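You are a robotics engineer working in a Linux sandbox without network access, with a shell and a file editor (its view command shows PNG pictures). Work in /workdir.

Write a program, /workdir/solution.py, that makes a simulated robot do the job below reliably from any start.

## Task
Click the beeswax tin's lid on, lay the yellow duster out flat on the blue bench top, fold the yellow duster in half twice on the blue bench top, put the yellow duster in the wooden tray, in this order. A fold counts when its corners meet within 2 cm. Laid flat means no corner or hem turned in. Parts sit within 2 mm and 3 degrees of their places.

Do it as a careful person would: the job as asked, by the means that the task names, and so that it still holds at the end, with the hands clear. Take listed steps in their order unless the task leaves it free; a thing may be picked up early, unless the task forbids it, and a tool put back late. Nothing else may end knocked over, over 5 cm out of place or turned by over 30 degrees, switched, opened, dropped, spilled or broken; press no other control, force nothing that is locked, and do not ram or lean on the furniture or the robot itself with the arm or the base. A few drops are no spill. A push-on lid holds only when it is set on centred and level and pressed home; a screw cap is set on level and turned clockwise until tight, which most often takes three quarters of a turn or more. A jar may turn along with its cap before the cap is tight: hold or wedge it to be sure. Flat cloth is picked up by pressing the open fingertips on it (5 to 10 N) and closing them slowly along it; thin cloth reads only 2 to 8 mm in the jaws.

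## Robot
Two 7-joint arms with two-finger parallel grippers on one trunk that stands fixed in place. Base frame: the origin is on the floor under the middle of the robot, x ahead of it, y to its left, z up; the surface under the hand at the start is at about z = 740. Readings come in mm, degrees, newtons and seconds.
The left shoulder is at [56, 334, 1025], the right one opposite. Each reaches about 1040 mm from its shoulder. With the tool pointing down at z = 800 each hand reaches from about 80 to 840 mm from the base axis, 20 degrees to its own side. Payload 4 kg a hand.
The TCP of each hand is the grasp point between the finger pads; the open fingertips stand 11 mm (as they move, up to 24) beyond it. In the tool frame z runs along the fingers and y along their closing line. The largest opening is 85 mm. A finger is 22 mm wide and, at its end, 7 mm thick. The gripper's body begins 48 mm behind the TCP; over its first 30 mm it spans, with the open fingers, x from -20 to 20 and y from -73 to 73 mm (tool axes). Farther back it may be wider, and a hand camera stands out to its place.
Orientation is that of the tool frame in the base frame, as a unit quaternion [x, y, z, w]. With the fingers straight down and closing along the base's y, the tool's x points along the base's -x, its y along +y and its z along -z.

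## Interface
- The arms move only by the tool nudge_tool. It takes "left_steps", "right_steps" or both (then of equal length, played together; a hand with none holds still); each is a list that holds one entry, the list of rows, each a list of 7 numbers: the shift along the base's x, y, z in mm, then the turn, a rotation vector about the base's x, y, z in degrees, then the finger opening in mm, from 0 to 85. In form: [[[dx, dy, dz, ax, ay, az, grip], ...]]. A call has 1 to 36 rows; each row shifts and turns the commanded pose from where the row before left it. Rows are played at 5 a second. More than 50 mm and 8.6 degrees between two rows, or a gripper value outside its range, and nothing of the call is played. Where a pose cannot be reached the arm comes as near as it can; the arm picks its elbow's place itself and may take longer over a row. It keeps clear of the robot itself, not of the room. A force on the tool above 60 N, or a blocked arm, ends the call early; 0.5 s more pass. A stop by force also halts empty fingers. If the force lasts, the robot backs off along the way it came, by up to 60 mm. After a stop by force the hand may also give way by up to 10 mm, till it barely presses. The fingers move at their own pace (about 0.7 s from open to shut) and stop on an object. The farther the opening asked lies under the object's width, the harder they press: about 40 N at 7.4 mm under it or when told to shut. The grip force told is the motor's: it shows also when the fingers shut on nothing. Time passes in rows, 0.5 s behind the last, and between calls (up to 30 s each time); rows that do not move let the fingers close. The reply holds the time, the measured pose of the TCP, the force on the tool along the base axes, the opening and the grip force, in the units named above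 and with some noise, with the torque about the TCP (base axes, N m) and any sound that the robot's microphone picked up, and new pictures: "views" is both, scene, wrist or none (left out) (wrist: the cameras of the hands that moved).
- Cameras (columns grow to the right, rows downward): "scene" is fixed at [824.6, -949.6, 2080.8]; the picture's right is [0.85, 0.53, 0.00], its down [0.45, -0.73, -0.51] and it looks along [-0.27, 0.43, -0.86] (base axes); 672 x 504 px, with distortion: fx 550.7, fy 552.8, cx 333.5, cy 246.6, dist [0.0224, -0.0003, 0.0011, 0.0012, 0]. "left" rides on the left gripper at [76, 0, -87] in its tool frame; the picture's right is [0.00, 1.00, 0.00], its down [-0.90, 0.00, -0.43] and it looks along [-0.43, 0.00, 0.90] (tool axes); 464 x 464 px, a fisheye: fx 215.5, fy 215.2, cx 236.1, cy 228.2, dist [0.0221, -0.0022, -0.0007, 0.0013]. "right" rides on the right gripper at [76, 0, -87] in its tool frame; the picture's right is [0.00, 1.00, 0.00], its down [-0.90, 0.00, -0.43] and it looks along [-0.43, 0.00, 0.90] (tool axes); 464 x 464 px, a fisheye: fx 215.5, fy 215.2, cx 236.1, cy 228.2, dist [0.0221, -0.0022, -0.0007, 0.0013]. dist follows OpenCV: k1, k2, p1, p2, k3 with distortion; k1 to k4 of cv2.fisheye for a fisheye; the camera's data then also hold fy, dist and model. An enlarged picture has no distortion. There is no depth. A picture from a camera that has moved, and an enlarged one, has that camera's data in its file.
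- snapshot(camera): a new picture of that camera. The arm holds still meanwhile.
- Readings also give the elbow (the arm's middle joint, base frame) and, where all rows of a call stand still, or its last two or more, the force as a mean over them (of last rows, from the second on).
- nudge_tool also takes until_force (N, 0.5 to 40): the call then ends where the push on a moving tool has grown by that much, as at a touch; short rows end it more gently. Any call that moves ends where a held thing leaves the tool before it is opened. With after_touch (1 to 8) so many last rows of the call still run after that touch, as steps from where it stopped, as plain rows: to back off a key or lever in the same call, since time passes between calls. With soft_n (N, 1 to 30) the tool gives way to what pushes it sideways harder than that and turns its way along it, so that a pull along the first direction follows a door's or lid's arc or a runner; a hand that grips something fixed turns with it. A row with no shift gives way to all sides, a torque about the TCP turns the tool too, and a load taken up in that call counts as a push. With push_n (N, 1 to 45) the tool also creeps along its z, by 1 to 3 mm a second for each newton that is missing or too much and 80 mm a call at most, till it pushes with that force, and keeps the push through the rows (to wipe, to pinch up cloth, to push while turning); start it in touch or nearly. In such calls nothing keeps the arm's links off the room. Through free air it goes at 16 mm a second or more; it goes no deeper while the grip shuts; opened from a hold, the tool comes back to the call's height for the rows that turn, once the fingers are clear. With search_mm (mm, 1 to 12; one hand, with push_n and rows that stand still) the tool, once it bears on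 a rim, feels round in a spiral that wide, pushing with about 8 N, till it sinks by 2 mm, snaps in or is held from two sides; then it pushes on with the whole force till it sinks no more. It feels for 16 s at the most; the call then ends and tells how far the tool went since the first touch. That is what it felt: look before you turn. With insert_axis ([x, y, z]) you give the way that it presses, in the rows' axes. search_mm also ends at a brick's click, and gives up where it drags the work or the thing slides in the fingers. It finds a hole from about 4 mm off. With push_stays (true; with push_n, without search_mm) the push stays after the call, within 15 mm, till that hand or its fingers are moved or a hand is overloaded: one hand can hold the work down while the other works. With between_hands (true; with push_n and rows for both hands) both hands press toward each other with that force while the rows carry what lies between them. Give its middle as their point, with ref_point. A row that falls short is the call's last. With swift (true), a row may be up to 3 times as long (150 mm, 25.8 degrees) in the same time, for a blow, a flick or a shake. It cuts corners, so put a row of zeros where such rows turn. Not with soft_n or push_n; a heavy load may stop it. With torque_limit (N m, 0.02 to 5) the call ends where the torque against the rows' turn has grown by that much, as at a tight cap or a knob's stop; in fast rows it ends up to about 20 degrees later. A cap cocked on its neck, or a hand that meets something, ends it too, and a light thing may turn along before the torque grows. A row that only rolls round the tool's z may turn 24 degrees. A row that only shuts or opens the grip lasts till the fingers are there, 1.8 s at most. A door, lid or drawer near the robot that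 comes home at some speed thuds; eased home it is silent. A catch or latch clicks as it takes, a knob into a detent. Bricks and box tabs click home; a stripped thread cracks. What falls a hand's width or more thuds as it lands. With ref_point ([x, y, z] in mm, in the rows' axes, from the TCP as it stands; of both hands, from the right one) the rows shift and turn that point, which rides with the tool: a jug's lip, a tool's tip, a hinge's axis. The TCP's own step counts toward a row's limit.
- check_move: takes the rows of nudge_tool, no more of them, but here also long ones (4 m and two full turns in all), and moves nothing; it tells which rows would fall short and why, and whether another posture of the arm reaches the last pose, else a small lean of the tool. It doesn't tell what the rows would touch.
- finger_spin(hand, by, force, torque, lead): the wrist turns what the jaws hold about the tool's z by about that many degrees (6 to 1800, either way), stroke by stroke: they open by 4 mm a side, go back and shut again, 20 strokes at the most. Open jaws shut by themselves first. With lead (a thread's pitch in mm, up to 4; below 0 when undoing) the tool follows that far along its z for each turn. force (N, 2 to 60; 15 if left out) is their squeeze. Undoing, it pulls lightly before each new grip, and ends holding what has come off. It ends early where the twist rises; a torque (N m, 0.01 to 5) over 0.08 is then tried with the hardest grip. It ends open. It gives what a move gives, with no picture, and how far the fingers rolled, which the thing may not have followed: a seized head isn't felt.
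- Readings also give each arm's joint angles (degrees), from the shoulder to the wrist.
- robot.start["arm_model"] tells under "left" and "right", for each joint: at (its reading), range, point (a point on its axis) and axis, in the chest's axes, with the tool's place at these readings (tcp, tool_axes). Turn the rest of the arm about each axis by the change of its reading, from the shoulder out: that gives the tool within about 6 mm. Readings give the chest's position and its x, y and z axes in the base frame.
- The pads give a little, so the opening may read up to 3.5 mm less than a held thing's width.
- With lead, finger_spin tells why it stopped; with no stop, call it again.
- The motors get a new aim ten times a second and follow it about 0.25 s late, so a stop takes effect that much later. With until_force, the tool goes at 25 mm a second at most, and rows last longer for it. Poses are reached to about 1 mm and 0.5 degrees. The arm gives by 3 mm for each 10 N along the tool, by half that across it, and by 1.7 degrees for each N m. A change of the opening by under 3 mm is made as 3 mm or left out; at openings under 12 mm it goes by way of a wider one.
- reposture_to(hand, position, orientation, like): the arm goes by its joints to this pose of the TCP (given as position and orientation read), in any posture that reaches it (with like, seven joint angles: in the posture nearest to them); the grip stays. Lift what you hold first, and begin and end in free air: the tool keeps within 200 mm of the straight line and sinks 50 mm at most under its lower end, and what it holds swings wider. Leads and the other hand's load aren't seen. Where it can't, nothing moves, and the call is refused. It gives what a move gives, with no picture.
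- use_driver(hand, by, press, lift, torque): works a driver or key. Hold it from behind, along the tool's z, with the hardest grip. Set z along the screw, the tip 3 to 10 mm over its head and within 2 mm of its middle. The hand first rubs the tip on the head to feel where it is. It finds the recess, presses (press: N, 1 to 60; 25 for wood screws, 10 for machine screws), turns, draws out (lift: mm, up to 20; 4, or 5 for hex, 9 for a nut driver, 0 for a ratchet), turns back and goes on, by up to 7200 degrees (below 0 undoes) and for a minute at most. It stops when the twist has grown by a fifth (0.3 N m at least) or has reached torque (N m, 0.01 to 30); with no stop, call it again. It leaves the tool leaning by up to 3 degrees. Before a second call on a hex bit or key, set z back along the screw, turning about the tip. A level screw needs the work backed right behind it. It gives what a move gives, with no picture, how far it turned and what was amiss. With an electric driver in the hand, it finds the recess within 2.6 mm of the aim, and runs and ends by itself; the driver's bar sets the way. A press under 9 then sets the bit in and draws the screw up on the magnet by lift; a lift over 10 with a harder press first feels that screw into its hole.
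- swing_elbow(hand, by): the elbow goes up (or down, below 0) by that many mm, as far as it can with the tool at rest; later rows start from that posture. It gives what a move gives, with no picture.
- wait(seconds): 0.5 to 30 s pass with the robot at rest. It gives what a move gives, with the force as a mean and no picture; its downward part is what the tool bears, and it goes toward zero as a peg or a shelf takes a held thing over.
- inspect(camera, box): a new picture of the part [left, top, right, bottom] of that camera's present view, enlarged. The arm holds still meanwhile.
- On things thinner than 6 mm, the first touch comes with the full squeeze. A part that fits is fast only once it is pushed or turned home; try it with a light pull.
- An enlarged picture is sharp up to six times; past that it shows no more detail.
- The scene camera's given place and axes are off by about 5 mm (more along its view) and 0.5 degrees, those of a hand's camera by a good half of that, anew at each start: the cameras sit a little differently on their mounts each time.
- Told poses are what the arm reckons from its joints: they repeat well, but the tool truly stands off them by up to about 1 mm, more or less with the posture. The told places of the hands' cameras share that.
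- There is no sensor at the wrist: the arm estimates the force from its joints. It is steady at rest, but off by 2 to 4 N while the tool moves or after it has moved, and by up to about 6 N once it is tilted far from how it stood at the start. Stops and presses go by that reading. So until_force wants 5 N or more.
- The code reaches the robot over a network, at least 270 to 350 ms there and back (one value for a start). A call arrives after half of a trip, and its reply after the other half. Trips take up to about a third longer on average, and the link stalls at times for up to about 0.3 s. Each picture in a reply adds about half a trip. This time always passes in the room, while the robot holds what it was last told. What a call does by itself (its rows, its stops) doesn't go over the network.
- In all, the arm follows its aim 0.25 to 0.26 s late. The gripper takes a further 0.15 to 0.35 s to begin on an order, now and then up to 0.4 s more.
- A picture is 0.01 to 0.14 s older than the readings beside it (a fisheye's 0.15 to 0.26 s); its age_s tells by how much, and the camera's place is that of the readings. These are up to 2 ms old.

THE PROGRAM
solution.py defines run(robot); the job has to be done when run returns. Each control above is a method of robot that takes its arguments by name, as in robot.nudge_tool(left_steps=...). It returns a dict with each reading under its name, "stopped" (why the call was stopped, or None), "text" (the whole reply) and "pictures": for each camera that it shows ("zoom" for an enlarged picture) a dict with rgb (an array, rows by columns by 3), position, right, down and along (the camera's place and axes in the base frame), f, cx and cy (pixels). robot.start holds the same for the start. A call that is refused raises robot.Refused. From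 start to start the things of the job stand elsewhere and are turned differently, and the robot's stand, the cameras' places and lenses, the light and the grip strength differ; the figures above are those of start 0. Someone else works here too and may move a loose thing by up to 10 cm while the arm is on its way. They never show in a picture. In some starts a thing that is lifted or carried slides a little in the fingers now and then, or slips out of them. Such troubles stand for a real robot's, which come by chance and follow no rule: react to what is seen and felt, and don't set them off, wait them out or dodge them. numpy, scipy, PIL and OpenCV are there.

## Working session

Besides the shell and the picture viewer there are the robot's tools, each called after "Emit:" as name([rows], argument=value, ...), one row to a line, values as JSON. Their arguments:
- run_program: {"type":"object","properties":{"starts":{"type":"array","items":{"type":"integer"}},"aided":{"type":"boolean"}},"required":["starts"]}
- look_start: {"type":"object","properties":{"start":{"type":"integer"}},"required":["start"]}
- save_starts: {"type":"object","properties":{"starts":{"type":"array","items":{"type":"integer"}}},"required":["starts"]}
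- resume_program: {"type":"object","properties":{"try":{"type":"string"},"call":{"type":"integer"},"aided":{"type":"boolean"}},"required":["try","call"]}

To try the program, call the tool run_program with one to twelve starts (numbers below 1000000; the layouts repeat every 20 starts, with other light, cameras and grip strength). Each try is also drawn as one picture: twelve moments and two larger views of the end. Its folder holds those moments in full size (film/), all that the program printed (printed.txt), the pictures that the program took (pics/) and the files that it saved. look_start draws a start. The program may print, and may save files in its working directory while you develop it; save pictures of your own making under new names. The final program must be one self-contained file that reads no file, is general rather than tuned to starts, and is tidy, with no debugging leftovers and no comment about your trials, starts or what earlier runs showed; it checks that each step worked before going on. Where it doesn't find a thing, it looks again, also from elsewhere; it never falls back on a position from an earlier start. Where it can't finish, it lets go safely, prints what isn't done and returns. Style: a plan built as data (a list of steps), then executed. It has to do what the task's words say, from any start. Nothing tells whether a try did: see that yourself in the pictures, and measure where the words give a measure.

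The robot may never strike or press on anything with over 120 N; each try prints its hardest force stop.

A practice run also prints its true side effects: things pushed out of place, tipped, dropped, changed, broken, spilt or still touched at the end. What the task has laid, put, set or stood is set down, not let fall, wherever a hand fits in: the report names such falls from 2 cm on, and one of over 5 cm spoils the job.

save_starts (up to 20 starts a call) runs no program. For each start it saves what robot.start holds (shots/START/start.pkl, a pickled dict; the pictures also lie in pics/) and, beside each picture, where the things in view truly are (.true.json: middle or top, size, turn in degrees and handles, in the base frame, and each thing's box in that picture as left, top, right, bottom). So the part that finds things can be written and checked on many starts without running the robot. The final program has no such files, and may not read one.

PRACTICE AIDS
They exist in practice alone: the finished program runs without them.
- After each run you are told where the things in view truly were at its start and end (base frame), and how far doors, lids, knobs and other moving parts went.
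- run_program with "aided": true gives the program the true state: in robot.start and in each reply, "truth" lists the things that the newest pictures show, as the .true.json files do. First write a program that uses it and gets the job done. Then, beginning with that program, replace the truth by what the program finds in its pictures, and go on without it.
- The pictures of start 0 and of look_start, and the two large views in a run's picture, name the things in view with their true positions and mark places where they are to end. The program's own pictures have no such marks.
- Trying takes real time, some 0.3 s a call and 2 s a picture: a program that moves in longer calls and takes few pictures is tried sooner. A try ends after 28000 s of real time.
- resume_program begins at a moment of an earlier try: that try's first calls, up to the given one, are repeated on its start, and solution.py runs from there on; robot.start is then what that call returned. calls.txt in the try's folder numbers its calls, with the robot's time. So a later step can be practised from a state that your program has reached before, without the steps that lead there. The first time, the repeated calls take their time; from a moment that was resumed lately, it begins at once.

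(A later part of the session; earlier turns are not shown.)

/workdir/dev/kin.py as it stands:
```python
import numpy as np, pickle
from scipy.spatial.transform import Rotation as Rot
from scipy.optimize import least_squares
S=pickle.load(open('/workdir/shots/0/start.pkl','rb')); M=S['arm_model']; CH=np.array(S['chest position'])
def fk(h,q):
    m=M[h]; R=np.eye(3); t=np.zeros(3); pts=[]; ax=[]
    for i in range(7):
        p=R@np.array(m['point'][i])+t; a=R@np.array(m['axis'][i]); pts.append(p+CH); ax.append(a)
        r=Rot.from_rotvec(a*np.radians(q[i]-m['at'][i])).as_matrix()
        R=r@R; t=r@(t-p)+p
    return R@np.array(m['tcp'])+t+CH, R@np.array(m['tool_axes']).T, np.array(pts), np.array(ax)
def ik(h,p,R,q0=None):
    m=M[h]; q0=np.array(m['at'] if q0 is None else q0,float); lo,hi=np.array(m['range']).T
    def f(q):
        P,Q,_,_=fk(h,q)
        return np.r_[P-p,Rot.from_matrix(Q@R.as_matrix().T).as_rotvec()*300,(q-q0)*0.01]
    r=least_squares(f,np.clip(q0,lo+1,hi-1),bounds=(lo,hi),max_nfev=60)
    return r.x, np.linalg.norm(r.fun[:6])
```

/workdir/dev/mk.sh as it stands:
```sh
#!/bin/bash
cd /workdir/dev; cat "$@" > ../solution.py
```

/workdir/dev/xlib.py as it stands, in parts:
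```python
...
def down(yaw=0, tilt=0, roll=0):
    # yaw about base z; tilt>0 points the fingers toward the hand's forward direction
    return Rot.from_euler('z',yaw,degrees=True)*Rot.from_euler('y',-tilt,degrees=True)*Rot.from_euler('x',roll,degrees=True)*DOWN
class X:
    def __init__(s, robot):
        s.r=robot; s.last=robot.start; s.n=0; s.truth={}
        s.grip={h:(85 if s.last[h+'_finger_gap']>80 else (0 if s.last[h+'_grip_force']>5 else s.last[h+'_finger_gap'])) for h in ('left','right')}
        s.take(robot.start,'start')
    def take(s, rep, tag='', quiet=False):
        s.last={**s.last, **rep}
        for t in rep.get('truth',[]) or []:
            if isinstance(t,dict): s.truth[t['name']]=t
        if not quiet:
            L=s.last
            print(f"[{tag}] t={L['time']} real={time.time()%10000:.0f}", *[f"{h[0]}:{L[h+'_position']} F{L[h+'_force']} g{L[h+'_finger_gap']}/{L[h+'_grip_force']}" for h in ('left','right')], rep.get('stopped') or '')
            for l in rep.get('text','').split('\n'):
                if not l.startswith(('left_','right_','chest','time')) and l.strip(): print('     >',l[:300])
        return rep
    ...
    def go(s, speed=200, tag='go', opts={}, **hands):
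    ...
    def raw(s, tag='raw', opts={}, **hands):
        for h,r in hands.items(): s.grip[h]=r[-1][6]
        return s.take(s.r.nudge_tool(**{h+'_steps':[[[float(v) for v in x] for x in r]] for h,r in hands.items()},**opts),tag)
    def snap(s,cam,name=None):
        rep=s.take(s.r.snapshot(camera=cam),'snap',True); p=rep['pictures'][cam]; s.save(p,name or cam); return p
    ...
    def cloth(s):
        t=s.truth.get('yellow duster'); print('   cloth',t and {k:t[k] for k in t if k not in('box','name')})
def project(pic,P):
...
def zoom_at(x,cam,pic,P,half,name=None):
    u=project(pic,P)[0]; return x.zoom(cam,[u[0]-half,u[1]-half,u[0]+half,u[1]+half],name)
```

Emit:
run_program(starts=[1,2,3,4], aided=true)

```text
start 1: the program ran to its end; ended at 16 s after 11 calls; force stops 0; side effects: none; picture: runs/004_start1/film.png
truly, at the start (base frame, mm): beeswax tin middle [406.0, 381.0, 754.0], turned -22.0 degrees; beeswax lid middle [425.0, 507.0, 745.0], turned -43.0 degrees; yellow duster middle [431.0, -94.0, 761.0], its own corners [[470.0, -41.0, 741.0], [548.0, -124.0, 747.0], [393.0, -53.0, 784.0], [352.0, -20.0, 741.0]], 22% lying open; blue bench top top [628.0, -10.0, 740.0], turned -90.0 degrees; duster tray top [483.0, -326.0, 745.0], turned -95.0 degrees
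truly, at the end (base frame, mm): beeswax tin middle [406.0, 381.0, 754.0], turned -22.0 degrees; beeswax lid middle [425.0, 507.0, 745.0], turned -43.0 degrees; yellow duster middle [431.0, -94.0, 760.0], its own corners [[470.0, -41.0, 741.0], [548.0, -124.0, 747.0], [393.0, -52.0, 777.0], [353.0, -20.0, 741.0]], 22% lying open; blue bench top top [628.0, -10.0, 740.0], turned -90.0 degrees; duster tray top [483.0, -326.0, 745.0], turned -95.0 degrees; wooden tray middle [483.0, -326.0, 755.0], turned -95.0 degrees; pink t-shirt middle [798.0, 425.0, 776.0], its own corners (two of the hem, then the upper outer ends) [[728.0, 423.0, 746.0], [789.0, 424.0, 746.0], [828.0, 329.0, 745.0], [741.0, 506.0, 749.0]], the middle of its top edge [883.0, 427.0, 747.0], 19% lying open
0]
   cloth {'centre': [431.0, -93.0, 760.0], 'corners': [[332.0, -26.0, 751.0], [405.0, -190.0, 769.0], [548.0, -124.0, 747.0], [485.0, -16.0, 750.0]], 'top_z': 794.0, 'own_corners': [[470.0, -41.0, 741.0], [548.0, -124.0, 747.0], [394.0, -51.0, 772.0], [353.0, -20.0, 741.0]], 'lies_open': 0.22}
[go] t=9.1 real=8072 l:[449.8, 384.1, 1055.7] F[0.1, -0.4, 0.1] g85.1/0.0 r:[389.5, -67.2, 999.9] F[1.4, -0.4, -0.4] g0.0/34.7 
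     > right joints allow a turn about the tool's z of: [360.0, -40.0]
[go] t=10.2 real=8074 l:[449.3, 383.8, 1054.7] F[0.1, -0.7, -0.3] g85.1/0.0 r:[412.0, -66.9, 1028.0] F[0.9, -0.9, -1.1] g0.0/34.0 
     > left hand out of reach, approached as far as the arm can: row 1 (row 1: joint 6, 7 at its end (1 is at the shoulder); short by 30.0 mm and 7.0 degrees)
     > left joints allow a turn about the tool's z of: [360.0, 0.0]
     > right joints allow a turn about the tool's z of: [360.0, -40.0]
[] t=12.1 real=8076 l:[449.3, 383.8, 1054.9] F[0.1, -0.9, -0.3] g85.1/0.0 r:[411.8, -66.8, 1027.7] F[0.9, -0.9, -1.0] g0.0/34.1 
   cloth {'centre': [431.0, -94.0, 760.0], 'corners': [[332.0, -26.0, 751.0], [406.0, -191.0, 768.0], [548.0, -124.0, 747.0], [485.0, -16.0, 750.0]], 'top_z': 795.0, 'own_corners': [[470.0, -41.0, 741.0], [548.0, -124.0, 747.0], [393.0, -52.0, 777.0], [353.0, -20.0, 741.0]], 'lies_open': 0.22}
[go] t=13.7 real=8082 l:[449.6, 382.8, 1054.9] F[0.7, -0.6, -0.6] g85.1/0.0 r:[445.8, -67.7, 1043.2] F[-1.2, 0.7, -0.2] g0.0/34.3 
     > left hand out of reach, approached as far as the arm can: row 1 (row 1: joint 6, 7 at its end (1 is at the shoulder); short by 17.0 mm and 3.0 degrees)
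     > left joints allow a turn about the tool's z of: [360.0, 0.0]
     > right joints allow a turn about the tool's z of: [360.0, -40.0]
[go] t=14.8 real=8084 l:[450.2, 381.2, 1052.5] F[0.5, 0.2, 0.6] g85.1/0.2 r:[440.0, -67.2, 1019.0] F[1.2, -1.1, 0.4] g0.0/34.4 
     > left hand out of reach, approached as far as the arm can: row 1 (row 1: joint 6, 7 at its end (1 is at the shoulder); short by 34.0 mm and 2.0 degrees)
     > left joints allow a turn about the tool's z of: [360.0, 0.0]
     > right joints allow a turn about the tool's z of: [360.0, -40.0]
   cloth {'centre': [431.0, -94.0, 760.0], 'corners': [[332.0, -26.0, 751.0], [406.0, -191.0, 768.0], [548.0, -124.0, 747.0], [485.0, -16.0, 750.0]], 'top_z': 795.0, 'own_corners': [[470.0, -41.0, 741.0], [548.0, -124.0, 747.0], [393.0, -52.0, 777.0], [353.0, -20.0, 741.0]], 'lies_open': 0.22}

start 2: the program ran to its end; ended at 15 s after 11 calls; force stops 0; side effects: none; picture: runs/004_start2/film.png
truly, at the start (base frame, mm): beeswax tin middle [595.0, 121.0, 754.0], turned 83.0 degrees; beeswax lid middle [478.0, 414.0, 745.0], turned -96.0 degrees; yellow duster middle [505.0, -71.0, 763.0], its own corners [[553.0, -32.0, 741.0], [623.0, -86.0, 752.0], [476.0, -38.0, 794.0], [430.0, 15.0, 741.0]], 21% lying open; blue bench top top [678.0, -60.0, 740.0], turned -90.0 degrees; duster tray top [531.0, -470.0, 745.0], turned -96.0 degrees
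truly, at the end (base frame, mm): beeswax tin middle [595.0, 121.0, 754.0], turned 83.0 degrees; beeswax lid middle [478.0, 414.0, 745.0], turned -96.0 degrees; yellow duster middle [505.0, -70.0, 761.0], its own corners [[553.0, -32.0, 741.0], [623.0, -87.0, 752.0], [475.0, -35.0, 786.0], [428.0, 14.0, 741.0]], 21% lying open; blue bench top top [678.0, -60.0, 740.0], turned -90.0 degrees; duster tray top [531.0, -470.0, 745.0], turned -96.0 degrees
 tool's z of: [360.0, -80.0]
   cloth {'centre': [505.0, -70.0, 761.0], 'corners': [[402.0, 0.0, 755.0], [474.0, -170.0, 753.0], [623.0, -86.0, 752.0], [561.0, -4.0, 761.0]], 'top_z': 811.0, 'own_corners': [[553.0, -32.0, 741.0], [623.0, -86.0, 752.0], [478.0, -33.0, 784.0], [428.0, 14.0, 741.0]], 'lies_open': 0.21}
[go] t=8.7 real=8067 l:[453.2, 368.1, 1047.7] F[0.5, -0.3, 0.5] g85.3/0.2 r:[472.4, -52.3, 1000.3] F[0.3, -0.5, 1.3] g0.0/22.6 
     > right joints allow a turn about the tool's z of: [360.0, -80.0]
[go] t=9.7 real=8069 l:[452.8, 367.6, 1046.6] F[0.6, 0.2, 0.5] g85.3/0.0 r:[491.8, -59.9, 1027.7] F[0.1, -0.8, 1.7] g0.0/22.7 
     > left hand out of reach, approached as far as the arm can: row 1 (row 1: joint 6, 7 at its end (1 is at the shoulder); short by 36.0 mm and 7.0 degrees)
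     > left joints allow a turn about the tool's z of: [360.0, 0.0]
     > right joints allow a turn about the tool's z of: [360.0, -70.0]
[] t=11.5 real=8073 l:[452.8, 367.6, 1046.6] F[0.6, 0.2, 0.5] g85.3/0.0 r:[491.4, -59.9, 1027.6] F[0.0, -1.1, 1.8] g0.0/22.8 
   cloth {'centre': [505.0, -70.0, 761.0], 'corners': [[402.0, 0.0, 755.0], [473.0, -170.0, 751.0], [623.0, -87.0, 752.0], [571.0, -7.0, 749.0]], 'top_z': 811.0, 'own_corners': [[553.0, -32.0, 741.0], [623.0, -87.0, 752.0], [475.0, -35.0, 786.0], [428.0, 14.0, 741.0]], 'lies_open': 0.21}
[go] t=13.1 real=8078 l:[453.5, 366.5, 1045.4] F[0.8, 0.5, 0.4] g85.3/0.1 r:[524.9, -66.6, 1044.7] F[0.0, -0.4, 1.9] g0.0/22.4 
     > left hand out of reach, approached as far as the arm can: row 1 (row 1: joint 6, 7 at its end (1 is at the shoulder); short by 24.0 mm and 3.0 degrees)
     > left joints allow a turn about the tool's z of: [360.0, 0.0]
     > right joints allow a turn about the tool's z of: [360.0, -60.0]
[go] t=14.1 real=8080 l:[453.5, 366.6, 1045.5] F[0.8, -0.1, 0.8] g85.3/0.0 r:[517.5, -71.0, 1023.0] F[-1.2, -0.1, 1.1] g0.0/22.0 
     > left hand out of reach, approached as far as the arm can: row 1 (row 1: joint 6, 7 at its end (1 is at the shoulder); short by 36.0 mm and 2.0 degrees)
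     > left joints allow a turn about the tool's z of: [360.0, 0.0]
     > right joints allow a turn about the tool's z of: [360.0, -60.0]
   cloth {'centre': [505.0, -70.0, 761.0], 'corners': [[402.0, 0.0, 755.0], [473.0, -170.0, 751.0], [623.0, -87.0, 752.0], [571.0, -7.0, 749.0]], 'top_z': 811.0, 'own_corners': [[553.0, -32.0, 741.0], [623.0, -87.0, 752.0], [475.0, -35.0, 786.0], [428.0, 14.0, 741.0]], 'lies_open': 0.21}

start 3: the program ran to its end; ended at 16 s after 11 calls; force stops 0; side effects: duster is still touched; picture: runs/004_start3/film.png
truly, at the start (base frame, mm): beeswax tin middle [380.0, 350.0, 754.0], turned -36.0 degrees; beeswax lid middle [357.0, 452.0, 745.0], turned -20.0 degrees; yellow duster middle [407.0, -17.0, 760.0], its own corners [[459.0, 17.0, 741.0], [531.0, -26.0, 748.0], [340.0, 8.0, 783.0], [308.0, 40.0, 741.0]], 22% lying open; blue bench top top [578.0, -10.0, 740.0], turned -90.0 degrees; duster tray top [427.0, -437.0, 745.0], turned -91.0 degrees
truly, at the end (base frame, mm): beeswax tin middle [380.0, 350.0, 754.0], turned -36.0 degrees; beeswax lid middle [357.0, 452.0, 745.0], turned -20.0 degrees; yellow duster middle [422.0, -4.0, 808.0], its own corners [[462.0, 15.0, 743.0], [510.0, -60.0, 753.0], [394.0, -24.0, 1001.0], [337.0, 51.0, 755.0]], 16% lying open; blue bench top top [578.0, -10.0, 740.0], turned -90.0 degrees; duster tray top [427.0, -437.0, 745.0], turned -91.0 degrees; pink t-shirt middle [748.0, 425.0, 776.0], its own corners (two of the hem, then the upper outer ends) [[678.0, 423.0, 746.0], [739.0, 424.0, 746.0], [778.0, 329.0, 745.0], [691.0, 506.0, 749.0]], the middle of its top edge [833.0, 427.0, 747.0], 19% lying open; wash basket middle [743.0, 420.0, 777.0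], turned -90.0 degrees
t the tool's z of: [360.0, -100.0]
   cloth {'centre': [407.0, -18.0, 759.0], 'corners': [[292.0, 3.0, 753.0], [397.0, -118.0, 761.0], [531.0, -26.0, 748.0], [477.0, 59.0, 748.0]], 'top_z': 798.0, 'own_corners': [[459.0, 17.0, 741.0], [531.0, -26.0, 748.0], [340.0, -7.0, 781.0], [308.0, 40.0, 741.0]], 'lies_open': 0.22}
[go] t=8.8 real=8071 l:[440.5, 376.3, 1057.3] F[0.1, 0.5, 1.4] g85.1/0.0 r:[336.6, -6.0, 1000.5] F[0.3, -1.7, 0.3] g2.1/25.8 
     > right joints allow a turn about the tool's z of: [340.0, -50.0]
[go] t=10.0 real=8076 l:[439.8, 375.0, 1055.5] F[1.3, 1.5, 1.9] g85.1/0.1 r:[359.2, -12.9, 1027.8] F[-1.0, -0.9, 2.6] g2.1/26.3 
     > left hand out of reach, approached as far as the arm can: row 1 (row 1: joint 6, 7 at its end (1 is at the shoulder); short by 27.0 mm and 7.0 degrees)
     > left joints allow a turn about the tool's z of: [360.0, 0.0]
     > right joints allow a turn about the tool's z of: [50.0, -50.0]
[] t=11.9 real=8083 l:[439.9, 374.9, 1055.4] F[1.4, 1.5, 2.1] g85.1/0.0 r:[359.2, -12.5, 1027.3] F[-0.5, -0.7, 2.7] g2.1/26.6 
   cloth {'centre': [409.0, 0.0, 813.0], 'corners': [[318.0, -16.0, 778.0], [508.0, -59.0, 751.0], [484.0, 56.0, 745.0], [310.0, 48.0, 741.0]], 'top_z': 1015.0, 'own_corners': [[460.0, 15.0, 742.0], [508.0, -59.0, 751.0], [364.0, -13.0, 1012.0], [310.0, 48.0, 741.0]], 'lies_open': 0.17}
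[go] t=13.5 real=8093 l:[439.8, 374.9, 1055.4] F[1.2, 1.4, 1.7] g85.1/0.0 r:[392.9, -17.6, 1043.1] F[-0.5, -0.1, 0.9] g2.1/26.0 
     > left hand out of reach, approached as far as the arm can: row 1 (row 1: joint 6, 7 at its end (1 is at the shoulder); short by 13.0 mm and 3.0 degrees)
     > left joints allow a turn about the tool's z of: [360.0, 0.0]
     > right joints allow a turn about the tool's z of: [40.0, -50.0]
[go] t=14.5 real=8097 l:[440.3, 373.1, 1054.0] F[1.9, 0.8, 1.7] g85.1/0.2 r:[388.1, -23.4, 1016.4] F[1.4, 0.7, 0.3] g2.1/25.7 
     > left hand out of reach, approached as far as the arm can: row 1 (row 1: joint 6, 7 at its end (1 is at the shoulder); short by 36.0 mm and 2.0 degrees)
     > left joints allow a turn about the tool's z of: [360.0, 0.0]
     > right joints allow a turn about the tool's z of: [360.0, -50.0]
   cloth {'centre': [422.0, -4.0, 808.0], 'corners': [[340.0, -17.0, 765.0], [509.0, -60.0, 753.0], [485.0, 55.0, 743.0], [337.0, 51.0, 755.0]], 'top_z': 1005.0, 'own_corners': [[462.0, 15.0, 743.0], [509.0, -60.0, 753.0], [394.0, -24.0, 1001.0], [337.0, 51.0, 755.0]], 'lies_open': 0.16}

start 4: the program ran to its end; ended at 16 s after 11 calls; force stops 0; side effects: duster is still touched; picture: runs/004_start4/film.png
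truly, at the start (base frame, mm): beeswax tin middle [323.0, 221.0, 754.0], turned -9.0 degrees; beeswax lid middle [322.0, 316.0, 745.0], turned -171.0 degrees; yellow duster middle [310.0, -59.0, 762.0], its own corners [[353.0, -1.0, 741.0], [420.0, -91.0, 743.0], [278.0, -15.0, 786.0], [219.0, 17.0, 756.0]], 21% lying open; blue bench top top [528.0, -60.0, 740.0], turned -90.0 degrees; duster tray top [388.0, -473.0, 745.0], turned -96.0 degrees; pink t-shirt middle [698.0, 375.0, 776.0], its own corners (two of the hem, then the upper outer ends) [[628.0, 373.0, 746.0], [689.0, 374.0, 746.0], [728.0, 279.0, 745.0], [641.0, 456.0, 749.0]], the middle of its top edge [783.0, 377.0, 747.0], 19% lying open; wash basket middle [693.0, 370.0, 777.0], turned -90.0 degrees
truly, at the end (base frame, mm): beeswax tin middle [323.0, 221.0, 754.0], turned -9.0 degrees; beeswax lid middle [322.0, 316.0, 745.0], turned -171.0 degrees; yellow duster middle [327.0, -43.0, 801.0], its own corners [[354.0, -3.0, 741.0], [374.0, -115.0, 753.0], [331.0, -54.0, 999.0], [196.0, -64.0, 746.0]], 17% lying open; blue bench top top [528.0, -60.0, 740.0], turned -90.0 degrees; duster tray top [388.0, -473.0, 745.0], turned -96.0 degrees; pink t-shirt middle [698.0, 375.0, 776.0], its own corners (two of the hem, then the upper outer ends) [[628.0, 373.0, 746.0], [689.0, 374.0, 746.0], [728.0, 279.0, 745.0], [641.0, 456.0, 749.0]], the middle of its top edge [783.0, 377.0, 747.0], 19% lying open; wash basket middle [693.0, 370.0, 777.0], turned -90.0 degrees
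240.0, -120.0]
   cloth {'centre': [308.0, -56.0, 760.0], 'corners': [[216.0, 14.0, 752.0], [283.0, -159.0, 769.0], [420.0, -91.0, 744.0], [363.0, 16.0, 759.0]], 'top_z': 797.0, 'own_corners': [[352.0, -1.0, 741.0], [420.0, -91.0, 744.0], [274.0, -29.0, 781.0], [216.0, 14.0, 752.0]], 'lies_open': 0.22}
[go] t=9.0 real=8076 l:[448.1, 387.7, 1058.4] F[-1.2, 0.3, 1.0] g85.1/0.0 r:[274.8, -29.3, 1000.0] F[-0.9, 0.8, -0.8] g1.7/37.2 
     > right joints allow a turn about the tool's z of: [310.0, -50.0]
[go] t=10.1 real=8082 l:[447.0, 385.6, 1057.4] F[-0.9, 0.8, 0.9] g85.1/0.1 r:[298.9, -38.9, 1028.2] F[1.4, 0.8, 1.1] g1.7/37.2 
     > left hand out of reach, approached as far as the arm can: row 1 (row 1: joint 6, 7 at its end (1 is at the shoulder); short by 31.0 mm and 7.0 degrees)
     > left joints allow a turn about the tool's z of: [360.0, 0.0]
     > right joints allow a turn about the tool's z of: [310.0, -50.0]
[] t=12.0 real=8090 l:[447.0, 385.5, 1057.4] F[-0.7, 0.7, 0.9] g85.1/0.0 r:[299.1, -39.8, 1027.8] F[-0.6, -1.4, -1.9] g1.7/36.8 
   cloth {'centre': [311.0, -30.0, 808.0], 'corners': [[192.0, 50.0, 786.0], [379.0, -115.0, 749.0], [399.0, -35.0, 744.0], [196.0, 59.0, 738.0]], 'top_z': 1008.0, 'own_corners': [[353.0, -1.0, 741.0], [379.0, -115.0, 749.0], [300.0, -40.0, 1008.0], [196.0, 59.0, 738.0]], 'lies_open': 0.17}
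[go] t=13.6 real=8100 l:[446.9, 384.1, 1056.5] F[0.5, -0.2, 0.8] g85.1/0.1 r:[333.2, -46.7, 1044.2] F[-1.2, 0.8, -1.7] g1.7/36.7 
     > left hand out of reach, approached as far as the arm can: row 1 (row 1: joint 6, 7 at its end (1 is at the shoulder); short by 15.0 mm and 3.0 degrees)
     > left joints allow a turn about the tool's z of: [360.0, 0.0]
     > right joints allow a turn about the tool's z of: [310.0, -50.0]
[go] t=14.8 real=8106 l:[446.6, 381.2, 1054.6] F[-0.5, 0.1, 1.3] g85.1/0.1 r:[330.0, -53.5, 1019.4] F[-0.4, -0.7, -1.7] g1.7/36.6 
     > left hand out of reach, approached as far as the arm can: row 1 (row 1: joint 6, 7 at its end (1 is at the shoulder); short by 35.0 mm and 2.0 degrees)
     > left joints allow a turn about the tool's z of: [360.0, 0.0]
     > right joints allow a turn about the tool's z of: [310.0, -50.0]
   cloth {'centre': [327.0, -43.0, 801.0], 'corners': [[196.0, -64.0, 745.0], [345.0, -111.0, 804.0], [394.0, -94.0, 756.0], [347.0, 42.0, 761.0]], 'top_z': 999.0, 'own_corners': [[354.0, -3.0, 741.0], [374.0, -115.0, 753.0], [331.0, -54.0, 999.0], [196.0, -64.0, 745.0]], 'lies_open': 0.17}
```

```bash
cd /workdir/dev; python3 -c "
import pickle,numpy as np
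from kin import *
np.set_printoptions(precision=1, suppress=True, linewidth=200)
for i in range(20):
    s=pickle.load(open(f'../shots/{i}/start.pkl','rb'))
    print(i,s['left_joint angles'],s['right_joint angles'],np.round(s['left_orientation'],2),np.round(s['right_orientation'],2), fk('left',s['left_joint angles'])[0]-s['left_position'],fk('right',s['right_joint angles'])[0]-s['right_position'])
for h in ('left','right'):
    P,R,pts,ax=fk(h,np.zeros(7)); print(h,P,R.round(2).tolist()); print(np.c_[pts,ax])
"; grep -h allow ../runs/004_start1/printed.txt | head -3
```

```text
0 [-44.8, 28.6, -74.1, 92.9, 28.0, 79.8, 147.4] [34.8, 16.6, -10.3, 85.2, 3.2, 78.5, 134.8] [-0.  1.  0.  0.] [-0.  1. -0.  0.] [ 0.3 -0.5  0.3] [-0.3 -0.2 -0.2]
1 [21.1, 23.4, 66.1, 83.9, -21.4, 86.5, -135.5] [48.0, 21.7, 1.1, 75.2, -0.4, 83.1, 133.1] [ 0.  1. -0.  0.] [0. 1. 0. 0.] [-0.  -0.2 -0.2] [ 0.5 -0.5  0.2]
2 [34.2, 25.1, 69.2, 90.4, -23.7, 80.9, -143.0] [3.6, 22.0, -36.2, 84.6, 13.1, 77.7, 139.4] [0. 1. 0. 0.] [0. 1. 0. 0.] [ 0.4 -0.3 -0. ] [ 0.1  0.  -0. ]
3 [27.4, 12.2, 60.4, 91.3, -10.7, 82.7, -146.1] [46.8, 20.5, 0.9, 77.8, -0.4, 81.6, 134.0] [0. 1. 0. 0.] [0. 1. 0. 0.] [-0.2 -0.5 -0.1] [ 0.4 -0.1 -0.3]
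4 [7.6, 17.9, 45.6, 81.6, -12.7, 85.7, -142.4] [42.4, 18.8, -2.4, 84.8, 0.9, 76.4, 135.1] [0. 1. 0. 0.] [0. 1. 0. 0.] [ 0.3 -0.1  0.2] [-0.1 -0.3 -0.6]
5 [-13.2, 29.8, 32.8, 71.4, -15.7, 83.1, -135.6] [44.8, 22.6, -2.0, 86.8, 0.8, 70.5, 133.1] [0. 1. 0. 0.] [0. 1. 0. 0.] [ 0.6 -0.5 -0.2] [ 0.2 -0.3  0.3]
6 [112.0, -33.1, 78.0, 93.3, 32.4, 93.7, 146.2] [47.0, 20.3, 0.9, 73.8, -0.3, 85.8, 133.9] [0. 1. 0. 0.] [0. 1. 0. 0.] [-0.5 -0.6 -0.1] [ 0.7 -0.2  0.4]
7 [12.8, 20.8, 37.8, 77.3, -12.6, 86.1, -156.0] [44.7, 20.2, -0.6, 84.8, 0.4, 74.8, 134.6] [0. 1. 0. 0.] [-0.  1.  0.  0.] [-0.2 -0.2 -0.1] [ 0.7 -0.2 -0. ]
8 [-2.2, 22.7, 33.8, 82.3, -12.7, 78.8, -143.7] [22.0, 28.4, -21.3, 81.2, 10.5, 72.3, 135.9] [-0.  1. -0.  0.] [0. 1. 0. 0.] [0.4 0.3 0.5] [-0.3 -0.1  0.4]
9 [134.9, -45.1, 75.7, 85.0, 44.8, 103.7, 128.6] [-1.7, 19.3, -39.8, 82.0, 12.3, 83.2, 142.0] [ 0.  1.  0. -0.] [-0.  1.  0.  0.] [-0.4 -0.2  0.3] [-0.  -0.9 -0.5]
10 [-4.7, 20.2, 34.4, 86.7, -11.5, 76.6, -140.0] [48.0, 21.7, 1.4, 78.9, -0.5, 79.4, 133.4] [-0.  1.  0.  0.] [-0.  1.  0.  0.] [ 0.7 -0.8 -0.2] [-0.2 -0.2 -0.2]
11 [-25.7, 19.2, -47.2, 81.9, 14.1, 84.8, 158.9] [-3.1, 31.1, -40.8, 74.4, 19.9, 81.6, 143.6] [0. 1. 0. 0.] [0. 1. 0. 0.] [ 0.4 -1.1  0.2] [ 0.1  0.1 -0.2]
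12 [9.8, 31.2, 48.2, 81.9, -23.3, 77.4, -140.6] [48.1, 21.7, 1.5, 76.7, -0.7, 81.6, 133.3] [ 0.  1.  0. -0.] [ 0.  1.  0. -0.] [ 0.1 -0.5 -0.3] [-0.2 -0.1  0.3]
13 [31.1, 26.0, 58.2, 90.2, -22.5, 76.5, -150.1] [40.1, 18.9, -5.8, 83.6, 1.9, 77.5, 133.9] [0. 1. 0. 0.] [0. 1. 0. 0.] [ 0.  -0.5 -0.2] [ 0.4 -0.6  0.2]
14 [-45.2, 38.6, -88.7, 90.7, 38.6, 88.5, 135.7] [8.0, 34.7, -33.1, 68.8, 18.4, 81.5, 141.1] [-0.  1. -0.  0.] [0. 1. 0. 0.] [-0.  -0.5  0. ] [-0.1  0.1 -0.2]
15 [-46.7, 31.1, -79.1, 92.6, 30.8, 82.1, 144.6] [-6.8, 31.3, -45.4, 75.7, 22.0, 81.7, 142.7] [-0.  1.  0.  0.] [0. 1. 0. 0.] [-0.1  0.  -0.3] [0.6 0.5 0.5]
16 [0.8, 12.3, 35.9, 101.5, -7.7, 68.6, -142.8] [52.1, 25.6, 3.8, 79.4, -1.8, 75.0, 131.9] [0. 1. 0. 0.] [0. 1. 0. 0.] [0.1 0.1 0.1] [-0.5  0.5  0. ]
17 [2.3, 30.1, 40.3, 79.4, -19.4, 77.4, -141.6] [43.9, 21.0, -2.2, 85.1, 0.8, 73.9, 133.8] [0. 1. 0. 0.] [0. 1. 0. 0.] [ 0.6 -0.1  0.2] [ 0.2 -0.4  0.2]
18 [-17.9, 18.3, -34.9, 88.4, 10.6, 76.6, 161.9] [35.0, 15.7, -9.1, 85.0, 2.5, 79.5, 135.9] [0. 1. 0. 0.] [-0.  1.  0.  0.] [-0.  -0.  -0.3] [-0.1 -0.4 -0.1]
19 [-20.5, 14.1, -31.8, 87.9, 7.5, 80.1, 168.2] [10.5, 20.9, -28.4, 78.7, 9.9, 82.8, 141.8] [0. 1. 0. 0.] [-0.  1.  0.  0.] [ 0.2 -0.1 -0.1] [-0.2  0.3  0.1]
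left [  60.   328.5 2069.4] [[-1.0, -0.0, 0.0], [0.0, -1.0, 0.0], [0.0, 0.0, 1.0]]
[[  60.   329.9  896.4    0.     0.    -1. ]
 [  60.   335.3 1024.8    0.     1.     0. ]
 [  60.   341.6 1235.2    0.     0.     1. ]
 [  60.   335.2 1445.5    0.     1.     0. ]
 [  60.   328.8 1654.     0.     0.     1. ]
 [  60.   328.7 1759.9    0.     1.    -0. ]
 [  60.   328.5 1927.4    0.     0.     1. ]]
right [  60.  -328.7 2069.4] [[-1.0, -0.0, 0.0], [0.0, -1.0, 0.0], [0.0, 0.0, 1.0]]
[[  60.  -330.1  896.4    0.     0.     1. ]
 [  60.  -335.5 1024.8    0.     1.     0. ]
 [  60.  -341.9 1235.1   -0.    -0.    -1. ]
 [  60.  -335.4 1445.6    0.     1.    -0. ]
 [  60.  -329.  1654.    -0.    -0.    -1. ]
 [  60.  -328.9 1759.9    0.     1.    -0. ]
 [  60.  -328.7 1927.3   -0.    -0.    -1. ]]
     > left joints allow a turn about the tool's z of: [360.0, 0.0]
     > right joints allow a turn about the tool's z of: [360.0, -100.0]
     > right joints allow a turn about the tool's z of: [360.0, -90.0]
```

```bash
cd /workdir/dev
python3 - <<'E'
import re
s=open('xlib.py').read()
s=s.replace("class X:",'''LOG=open('log.txt','w')
def log(*a): print(*a,file=LOG,flush=True)
def unit(v): v=np.array(v,float); return v/np.linalg.norm(v)
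def hd(a): return np.array([np.cos(np.radians(a)),np.sin(np.radians(a)),0.])
def ori(cam=0,lean=0,to=0):
    # camera on azimuth cam; fingers leaned by `lean` toward azimuth `to`
    return Rot.from_rotvec(hd(to-90)*np.radians(lean))*down(cam+180)
class X:
    def repost(s,h,p,R,like=None):
        kw=dict(like=[float(v) for v in like]) if like is not None else {}
        return s.take(s.r.reposture_to(hand=h,position=[float(v) for v in p],orientation=[float(v) for v in R.as_quat()],**kw),'repost')''')
s=s.replace('print(f"[{tag}]','log(f"[{tag}]').replace("rep.get('stopped') or '')","np.round(L['left_joint angles']).astype(int),np.round(L['right_joint angles']).astype(int))").replace("and l.strip(): print(","and l.strip() and 'allow a turn' not in l: log(").replace("print('   cloth',t and {k:t[k] for k in t if k not in('box','name')})","log('   cloth',t and (np.array(t['own_corners']).astype(int).tolist(),t['top_z'],t['lies_open']))")
open('xlib.py','w').write(s)
E
python3 - <<'E'
from kin import *
exec(open('xlib.py').read().replace("open('log.txt','w')","None"))
L0=[30,25,0,85,0,70,0]; R0=[30,25,0,85,0,70,0]
for h,p,R in [('left',[480,250,1000],ori(0)),('right',[480,-200,1000],ori(0)),('right',[550,-100,1260],ori(20,45,20)),('right',[450,-100,1260],ori(30,60,30)),('left',[550,150,950],ori(-90,70,-90)),('left',[550,130,950],ori(-60,70,-60)),('left',[800,100,760],ori(0,20,0)),('right',[800,-230,760],ori(0,20,0)),('left',[260,100,760],ori(0)),('right',[260,-230,760],ori(0)),('right',[330,-230,1090],ori(0))]:
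    q,e=ik(h,np.array(p,float),R,L0); print(h,p,q,round(e,1), fk(h,q)[2][3])
E
```

```text
left [480, 250, 1000] [17.9 18.6 10.  92.9 -3.4 68.8 -7.2] 0.0 [ 190.1  293.4 1423.3]
right [480, -200, 1000] [ 23.2  20.1   8.6  90.6  -3.1  69.6 -14. ] 0.0 [ 195.9 -277.8 1419.6]
right [550, -100, 1260] [ 29.3   1.5   0.9  82.4   7.5  51.7 -10.6] 0.0 [  72.4 -329.3 1445.4]
right [450, -100, 1260] [ 29.3 -17.9  -1.  109.8   0.1  28.1  -0.5] 0.0 [ -50.3 -398.  1425.2]
left [550, 150, 950] [-36.4  56.2 -40.4  93.9 -43.8  59.1 127.8] 0.0 [ 335.4  541.3 1262.5]
left [550, 130, 950] [ -20.3   39.3  -15.8  125.1 -104.    55.4  165.7] 0.1 [ 307.   427.  1351.3]
left [800, 100, 760] [ 23.3  67.8  10.1  47.4  -3.2  46.3 -19.1] 0.0 [ 420.4  180.7 1182.7]
right [800, -230, 760] [11.9 62.9  7.3 59.1 -5.1 38.6 -6.3] 0.0 [ 427.9 -258.1 1215.9]
left [260, 100, 760] [ 55.2  33.6   8.7 133.4 -20.   14.1 -28.5] 0.0 [ 197.5  141.2 1374.9]
right [260, -230, 760] [ -20.5   71.7  -84.   145.    83.4   71.6 -122.3] 4.7 [ 428.5 -479.9 1162.8]
right [330, -230, 1090] [ 23.9  -3.3   3.5 101.6   0.2  81.7 -20.4] 0.0 [  40.6 -344.5 1444.9]
```

```bash
cd /workdir/dev; cat > e3.py <<'E'
def run(robot):
    x=X(robot)
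    b=np.array(x.truth['blue bench top']['top'])
    c=np.array(x.truth['yellow duster']['own_corners'][2])
    g=c+[0,-12,0]
    x.repost('left',[450,380,1020],ori(-60,30,-60),[0,20,0,90,0,50,40])
    x.repost('right',[g[0],g[1],900],ori(0),[30,25,0,90,0,70,-20])
    x.go(right=([g[0],g[1],850],ori(0),45),speed=240)
    x.go(right=([g[0],g[1],g[2]+22-20],ori(0),45),speed=120)
    x.snap('right')
    x.raw(right=[[0,0,0.1,0,0,0,v] for v in (30,15,0,0,0)])
    x.cloth()
    H=np.array([b[0]-40,b[1]-60,1260])
    x.go(right=([g[0],g[1],1000],ori(0),0),speed=200)
    x.go(right=(H,ori(20,40,20),0),speed=200, left=(H+[-90,200,-260],ori(-65,60,-65),85))
    x.take(robot.wait(seconds=1))
    p=x.snap('left'); zoom_at(x,'left',p,H-[0,0,330],110); x.cloth()
    x.go(right=([b[0]+170,H[1],1200],ori(20,40,20),0),speed=200, left=(H+[-90,300,-220],ori(-65,25,-65),85))
    x.go(right=([b[0]-230,H[1],800],ori(0),0),speed=200, left=([b[0]-20,b[1]+60,950],ori(-60,25,-60),85))
    p=x.snap('left'); zoom_at(x,'left',p,[b[0],H[1],740],110);  x.cloth()
E
./mk.sh xlib.py e3.py
```

```text
(no output)
```

Emit:
run_program(starts=[0,1,2,3,4,5,6,7], aided=true)

```text
start 0: the program ran to its end; ended at 44 s after 15 calls; force stops 0; side effects: duster is still touched; picture: runs/005_start0/film.png
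truly, at the start (base frame, mm): beeswax tin middle [400.0, 65.0, 754.0], turned -149.0 degrees; beeswax lid middle [342.0, 334.0, 745.0], turned -174.0 degrees; yellow duster middle [342.0, -72.0, 762.0], its own corners [[388.0, -55.0, 741.0], [457.0, -100.0, 750.0], [348.0, -43.0, 794.0], [301.0, -14.0, 741.0]], 21% lying open; blue bench top top [528.0, -60.0, 740.0], turned -90.0 degrees; duster tray top [391.0, -471.0, 745.0], turned -87.0 degrees; pink t-shirt middle [698.0, 376.0, 776.0], its own corners (two of the hem, then the upper outer ends) [[628.0, 373.0, 746.0], [689.0, 374.0, 746.0], [728.0, 279.0, 745.0], [641.0, 456.0, 749.0]], the middle of its top edge [783.0, 377.0, 747.0], 19% lying open; wash basket middle [693.0, 370.0, 777.0], turned -90.0 degrees
truly, at the end (base frame, mm): beeswax tin middle [400.0, 65.0, 754.0], turned -149.0 degrees; beeswax lid middle [342.0, 334.0, 745.0], turned -174.0 degrees; yellow duster middle [394.0, -114.0, 755.0], its own corners [[537.0, -85.0, 741.0], [521.0, -185.0, 741.0], [296.0, -120.0, 784.0], [396.0, -70.0, 741.0]], 34% lying open; blue bench top top [528.0, -60.0, 740.0], turned -90.0 degrees; duster tray top [391.0, -471.0, 745.0], turned -87.0 degrees; wooden tray middle [391.0, -471.0, 755.0], turned -87.0 degrees

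start 1: the program ran to its end; ended at 50 s after 15 calls; force stops 0; side effects: duster is still touched; picture: runs/005_start1/film.png
truly, at the start (base frame, mm): beeswax tin middle [406.0, 381.0, 754.0], turned -22.0 degrees; beeswax lid middle [425.0, 507.0, 745.0], turned -43.0 degrees; yellow duster middle [431.0, -94.0, 761.0], its own corners [[470.0, -41.0, 741.0], [548.0, -124.0, 747.0], [393.0, -53.0, 784.0], [352.0, -20.0, 741.0]], 22% lying open; blue bench top top [628.0, -10.0, 740.0], turned -90.0 degrees; duster tray top [483.0, -326.0, 745.0], turned -95.0 degrees
truly, at the end (base frame, mm): beeswax tin middle [406.0, 381.0, 754.0], turned -22.0 degrees; yellow duster middle [613.0, -53.0, 751.0], its own corners [[785.0, -23.0, 741.0], [633.0, -92.0, 741.0], [400.0, -70.0, 783.0], [620.0, -59.0, 741.0]], 36% lying open; blue bench top top [628.0, -10.0, 740.0], turned -90.0 degrees; duster tray top [483.0, -326.0, 745.0], turned -95.0 degrees; wooden tray middle [483.0, -326.0, 755.0], turned -95.0 degrees

start 2: the program ran to its end; ended at 59 s after 15 calls; force stops 0; side effects: duster is still touched; picture: runs/005_start2/film.png
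truly, at the start (base frame, mm): beeswax tin middle [595.0, 121.0, 754.0], turned 83.0 degrees; beeswax lid middle [478.0, 414.0, 745.0], turned -96.0 degrees; yellow duster middle [505.0, -71.0, 763.0], its own corners [[553.0, -32.0, 741.0], [623.0, -86.0, 752.0], [476.0, -38.0, 794.0], [430.0, 15.0, 741.0]], 21% lying open; blue bench top top [678.0, -60.0, 740.0], turned -90.0 degrees; duster tray top [531.0, -470.0, 745.0], turned -96.0 degrees
truly, at the end (base frame, mm): beeswax tin middle [595.0, 121.0, 754.0], turned 83.0 degrees; yellow duster middle [566.0, -143.0, 754.0], its own corners [[748.0, -171.0, 741.0], [689.0, -180.0, 742.0], [438.0, -119.0, 775.0], [537.0, -72.0, 741.0]], 32% lying open; blue bench top top [678.0, -60.0, 740.0], turned -90.0 degrees; duster tray top [531.0, -470.0, 745.0], turned -96.0 degrees; wooden tray middle [531.0, -470.0, 755.0], turned -96.0 degrees

start 3: the program ran to its end; ended at 50 s after 15 calls; force stops 0; side effects: duster is still touched; picture: runs/005_start3/film.png
truly, at the start (base frame, mm): beeswax tin middle [380.0, 350.0, 754.0], turned -36.0 degrees; beeswax lid middle [357.0, 452.0, 745.0], turned -20.0 degrees; yellow duster middle [407.0, -17.0, 760.0], its own corners [[459.0, 17.0, 741.0], [531.0, -26.0, 748.0], [340.0, 8.0, 783.0], [308.0, 40.0, 741.0]], 22% lying open; blue bench top top [578.0, -10.0, 740.0], turned -90.0 degrees; duster tray top [427.0, -437.0, 745.0], turned -91.0 degrees
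truly, at the end (base frame, mm): beeswax tin middle [380.0, 350.0, 754.0], turned -36.0 degrees; beeswax lid middle [357.0, 452.0, 745.0], turned -20.0 degrees; yellow duster middle [491.0, -72.0, 756.0], its own corners [[649.0, -46.0, 741.0], [625.0, -173.0, 741.0], [346.0, -70.0, 771.0], [469.0, -3.0, 758.0]], 31% lying open; blue bench top top [578.0, -10.0, 740.0], turned -90.0 degrees; duster tray top [427.0, -437.0, 745.0], turned -91.0 degrees; wooden tray middle [427.0, -437.0, 755.0], turned -91.0 degrees

start 4: the program ran to its end; ended at 56 s after 15 calls; force stops 0; side effects: duster is still touched; picture: runs/005_start4/film.png
truly, at the start (base frame, mm): beeswax tin middle [323.0, 221.0, 754.0], turned -9.0 degrees; beeswax lid middle [322.0, 316.0, 745.0], turned -171.0 degrees; yellow duster middle [310.0, -59.0, 762.0], its own corners [[353.0, -1.0, 741.0], [420.0, -91.0, 743.0], [278.0, -15.0, 786.0], [219.0, 17.0, 756.0]], 21% lying open; blue bench top top [528.0, -60.0, 740.0], turned -90.0 degrees; duster tray top [388.0, -473.0, 745.0], turned -96.0 degrees; pink t-shirt middle [698.0, 375.0, 776.0], its own corners (two of the hem, then the upper outer ends) [[628.0, 373.0, 746.0], [689.0, 374.0, 746.0], [728.0, 279.0, 745.0], [641.0, 456.0, 749.0]], the middle of its top edge [783.0, 377.0, 747.0], 19% lying open; wash basket middle [693.0, 370.0, 777.0], turned -90.0 degrees
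truly, at the end (base frame, mm): beeswax tin middle [323.0, 221.0, 754.0], turned -9.0 degrees; yellow duster middle [423.0, -107.0, 752.0], its own corners [[575.0, -73.0, 741.0], [563.0, -186.0, 756.0], [294.0, -121.0, 796.0], [402.0, -52.0, 741.0]], 34% lying open; blue bench top top [528.0, -60.0, 740.0], turned -90.0 degrees; duster tray top [388.0, -473.0, 745.0], turned -96.0 degrees; wooden tray middle [388.0, -473.0, 755.0], turned -96.0 degrees

start 5: the program ran to its end; ended at 55 s after 15 calls; force stops 0; side effects: duster is still touched; picture: runs/005_start5/film.png
truly, at the start (base frame, mm): beeswax tin middle [448.0, 374.0, 754.0], turned 67.0 degrees; beeswax lid middle [430.0, 583.0, 745.0], turned 178.0 degrees; yellow duster middle [398.0, -13.0, 760.0], its own corners [[438.0, 36.0, 741.0], [511.0, -43.0, 741.0], [371.0, 24.0, 782.0], [320.0, 69.0, 710.0]], 22% lying open; blue bench top top [628.0, 40.0, 740.0], turned -90.0 degrees; duster tray top [489.0, -358.0, 745.0], turned -94.0 degrees; pink t-shirt middle [798.0, 476.0, 776.0], its own corners (two of the hem, then the upper outer ends) [[728.0, 473.0, 746.0], [789.0, 474.0, 746.0], [828.0, 379.0, 745.0], [741.0, 556.0, 749.0]], the middle of its top edge [883.0, 477.0, 747.0], 19% lying open; wash basket middle [793.0, 470.0, 777.0], turned -90.0 degrees
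truly, at the end (base frame, mm): beeswax lid middle [430.0, 583.0, 745.0], turned 178.0 degrees; yellow duster middle [504.0, -24.0, 753.0], its own corners [[661.0, 83.0, 745.0], [640.0, -87.0, 741.0], [387.0, -19.0, 771.0], [508.0, -7.0, 741.0]], 37% lying open; blue bench top top [628.0, 40.0, 740.0], turned -90.0 degrees; duster tray top [489.0, -358.0, 745.0], turned -94.0 degrees; wooden tray middle [489.0, -358.0, 755.0], turned -94.0 degrees

start 6: the program ran to its end; ended at 54 s after 15 calls; force stops 0; side effects: duster is still touched; picture: runs/005_start6/film.png
truly, at the start (base frame, mm): beeswax tin middle [473.0, 363.0, 754.0], turned -121.0 degrees; beeswax lid middle [441.0, 494.0, 745.0], turned 70.0 degrees; yellow duster middle [495.0, -76.0, 761.0], its own corners [[550.0, -58.0, 741.0], [607.0, -109.0, 741.0], [477.0, -41.0, 789.0], [414.0, 11.0, 741.0]], 23% lying open; blue bench top top [678.0, -10.0, 740.0], turned -90.0 degrees; duster tray top [523.0, -404.0, 745.0], turned -95.0 degrees
truly, at the end (base frame, mm): beeswax tin middle [473.0, 363.0, 754.0], turned -121.0 degrees; beeswax lid middle [441.0, 494.0, 745.0], turned 70.0 degrees; yellow duster middle [572.0, -90.0, 755.0], its own corners [[733.0, -139.0, 741.0], [679.0, -127.0, 742.0], [435.0, -71.0, 790.0], [545.0, -38.0, 743.0]], 27% lying open; blue bench top top [678.0, -10.0, 740.0], turned -90.0 degrees; duster tray top [523.0, -404.0, 745.0], turned -95.0 degrees; wooden tray middle [523.0, -404.0, 755.0], turned -95.0 degrees

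start 7: the program ran to its end; ended at 59 s after 15 calls; force stops 0; side effects: duster is still touched; picture: runs/005_start7/film.png
truly, at the start (base frame, mm): beeswax tin middle [493.0, 283.0, 754.0], turned -9.0 degrees; beeswax lid middle [410.0, 443.0, 745.0], turned 58.0 degrees; yellow duster middle [425.0, -65.0, 759.0], its own corners [[462.0, -10.0, 741.0], [544.0, -85.0, 741.0], [397.0, -27.0, 789.0], [397.0, 20.0, 741.0]], 22% lying open; blue bench top top [628.0, -10.0, 740.0], turned -90.0 degrees; duster tray top [491.0, -460.0, 745.0], turned -91.0 degrees; pink t-shirt middle [798.0, 425.0, 776.0], its own corners (two of the hem, then the upper outer ends) [[728.0, 423.0, 746.0], [789.0, 424.0, 746.0], [828.0, 329.0, 745.0], [741.0, 506.0, 749.0]], the middle of its top edge [883.0, 427.0, 747.0], 19% lying open; wash basket middle [793.0, 420.0, 777.0], turned -90.0 degrees
truly, at the end (base frame, mm): yellow duster middle [642.0, -69.0, 753.0], its own corners [[740.0, -95.0, 741.0], [730.0, -41.0, 772.0], [401.0, -70.0, 776.0], [721.0, -109.0, 786.0]], 27% lying open; blue bench top top [628.0, -10.0, 740.0], turned -90.0 degrees; duster tray top [491.0, -460.0, 745.0], turned -91.0 degrees; wooden tray middle [491.0, -460.0, 755.0], turned -91.0 degrees
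```

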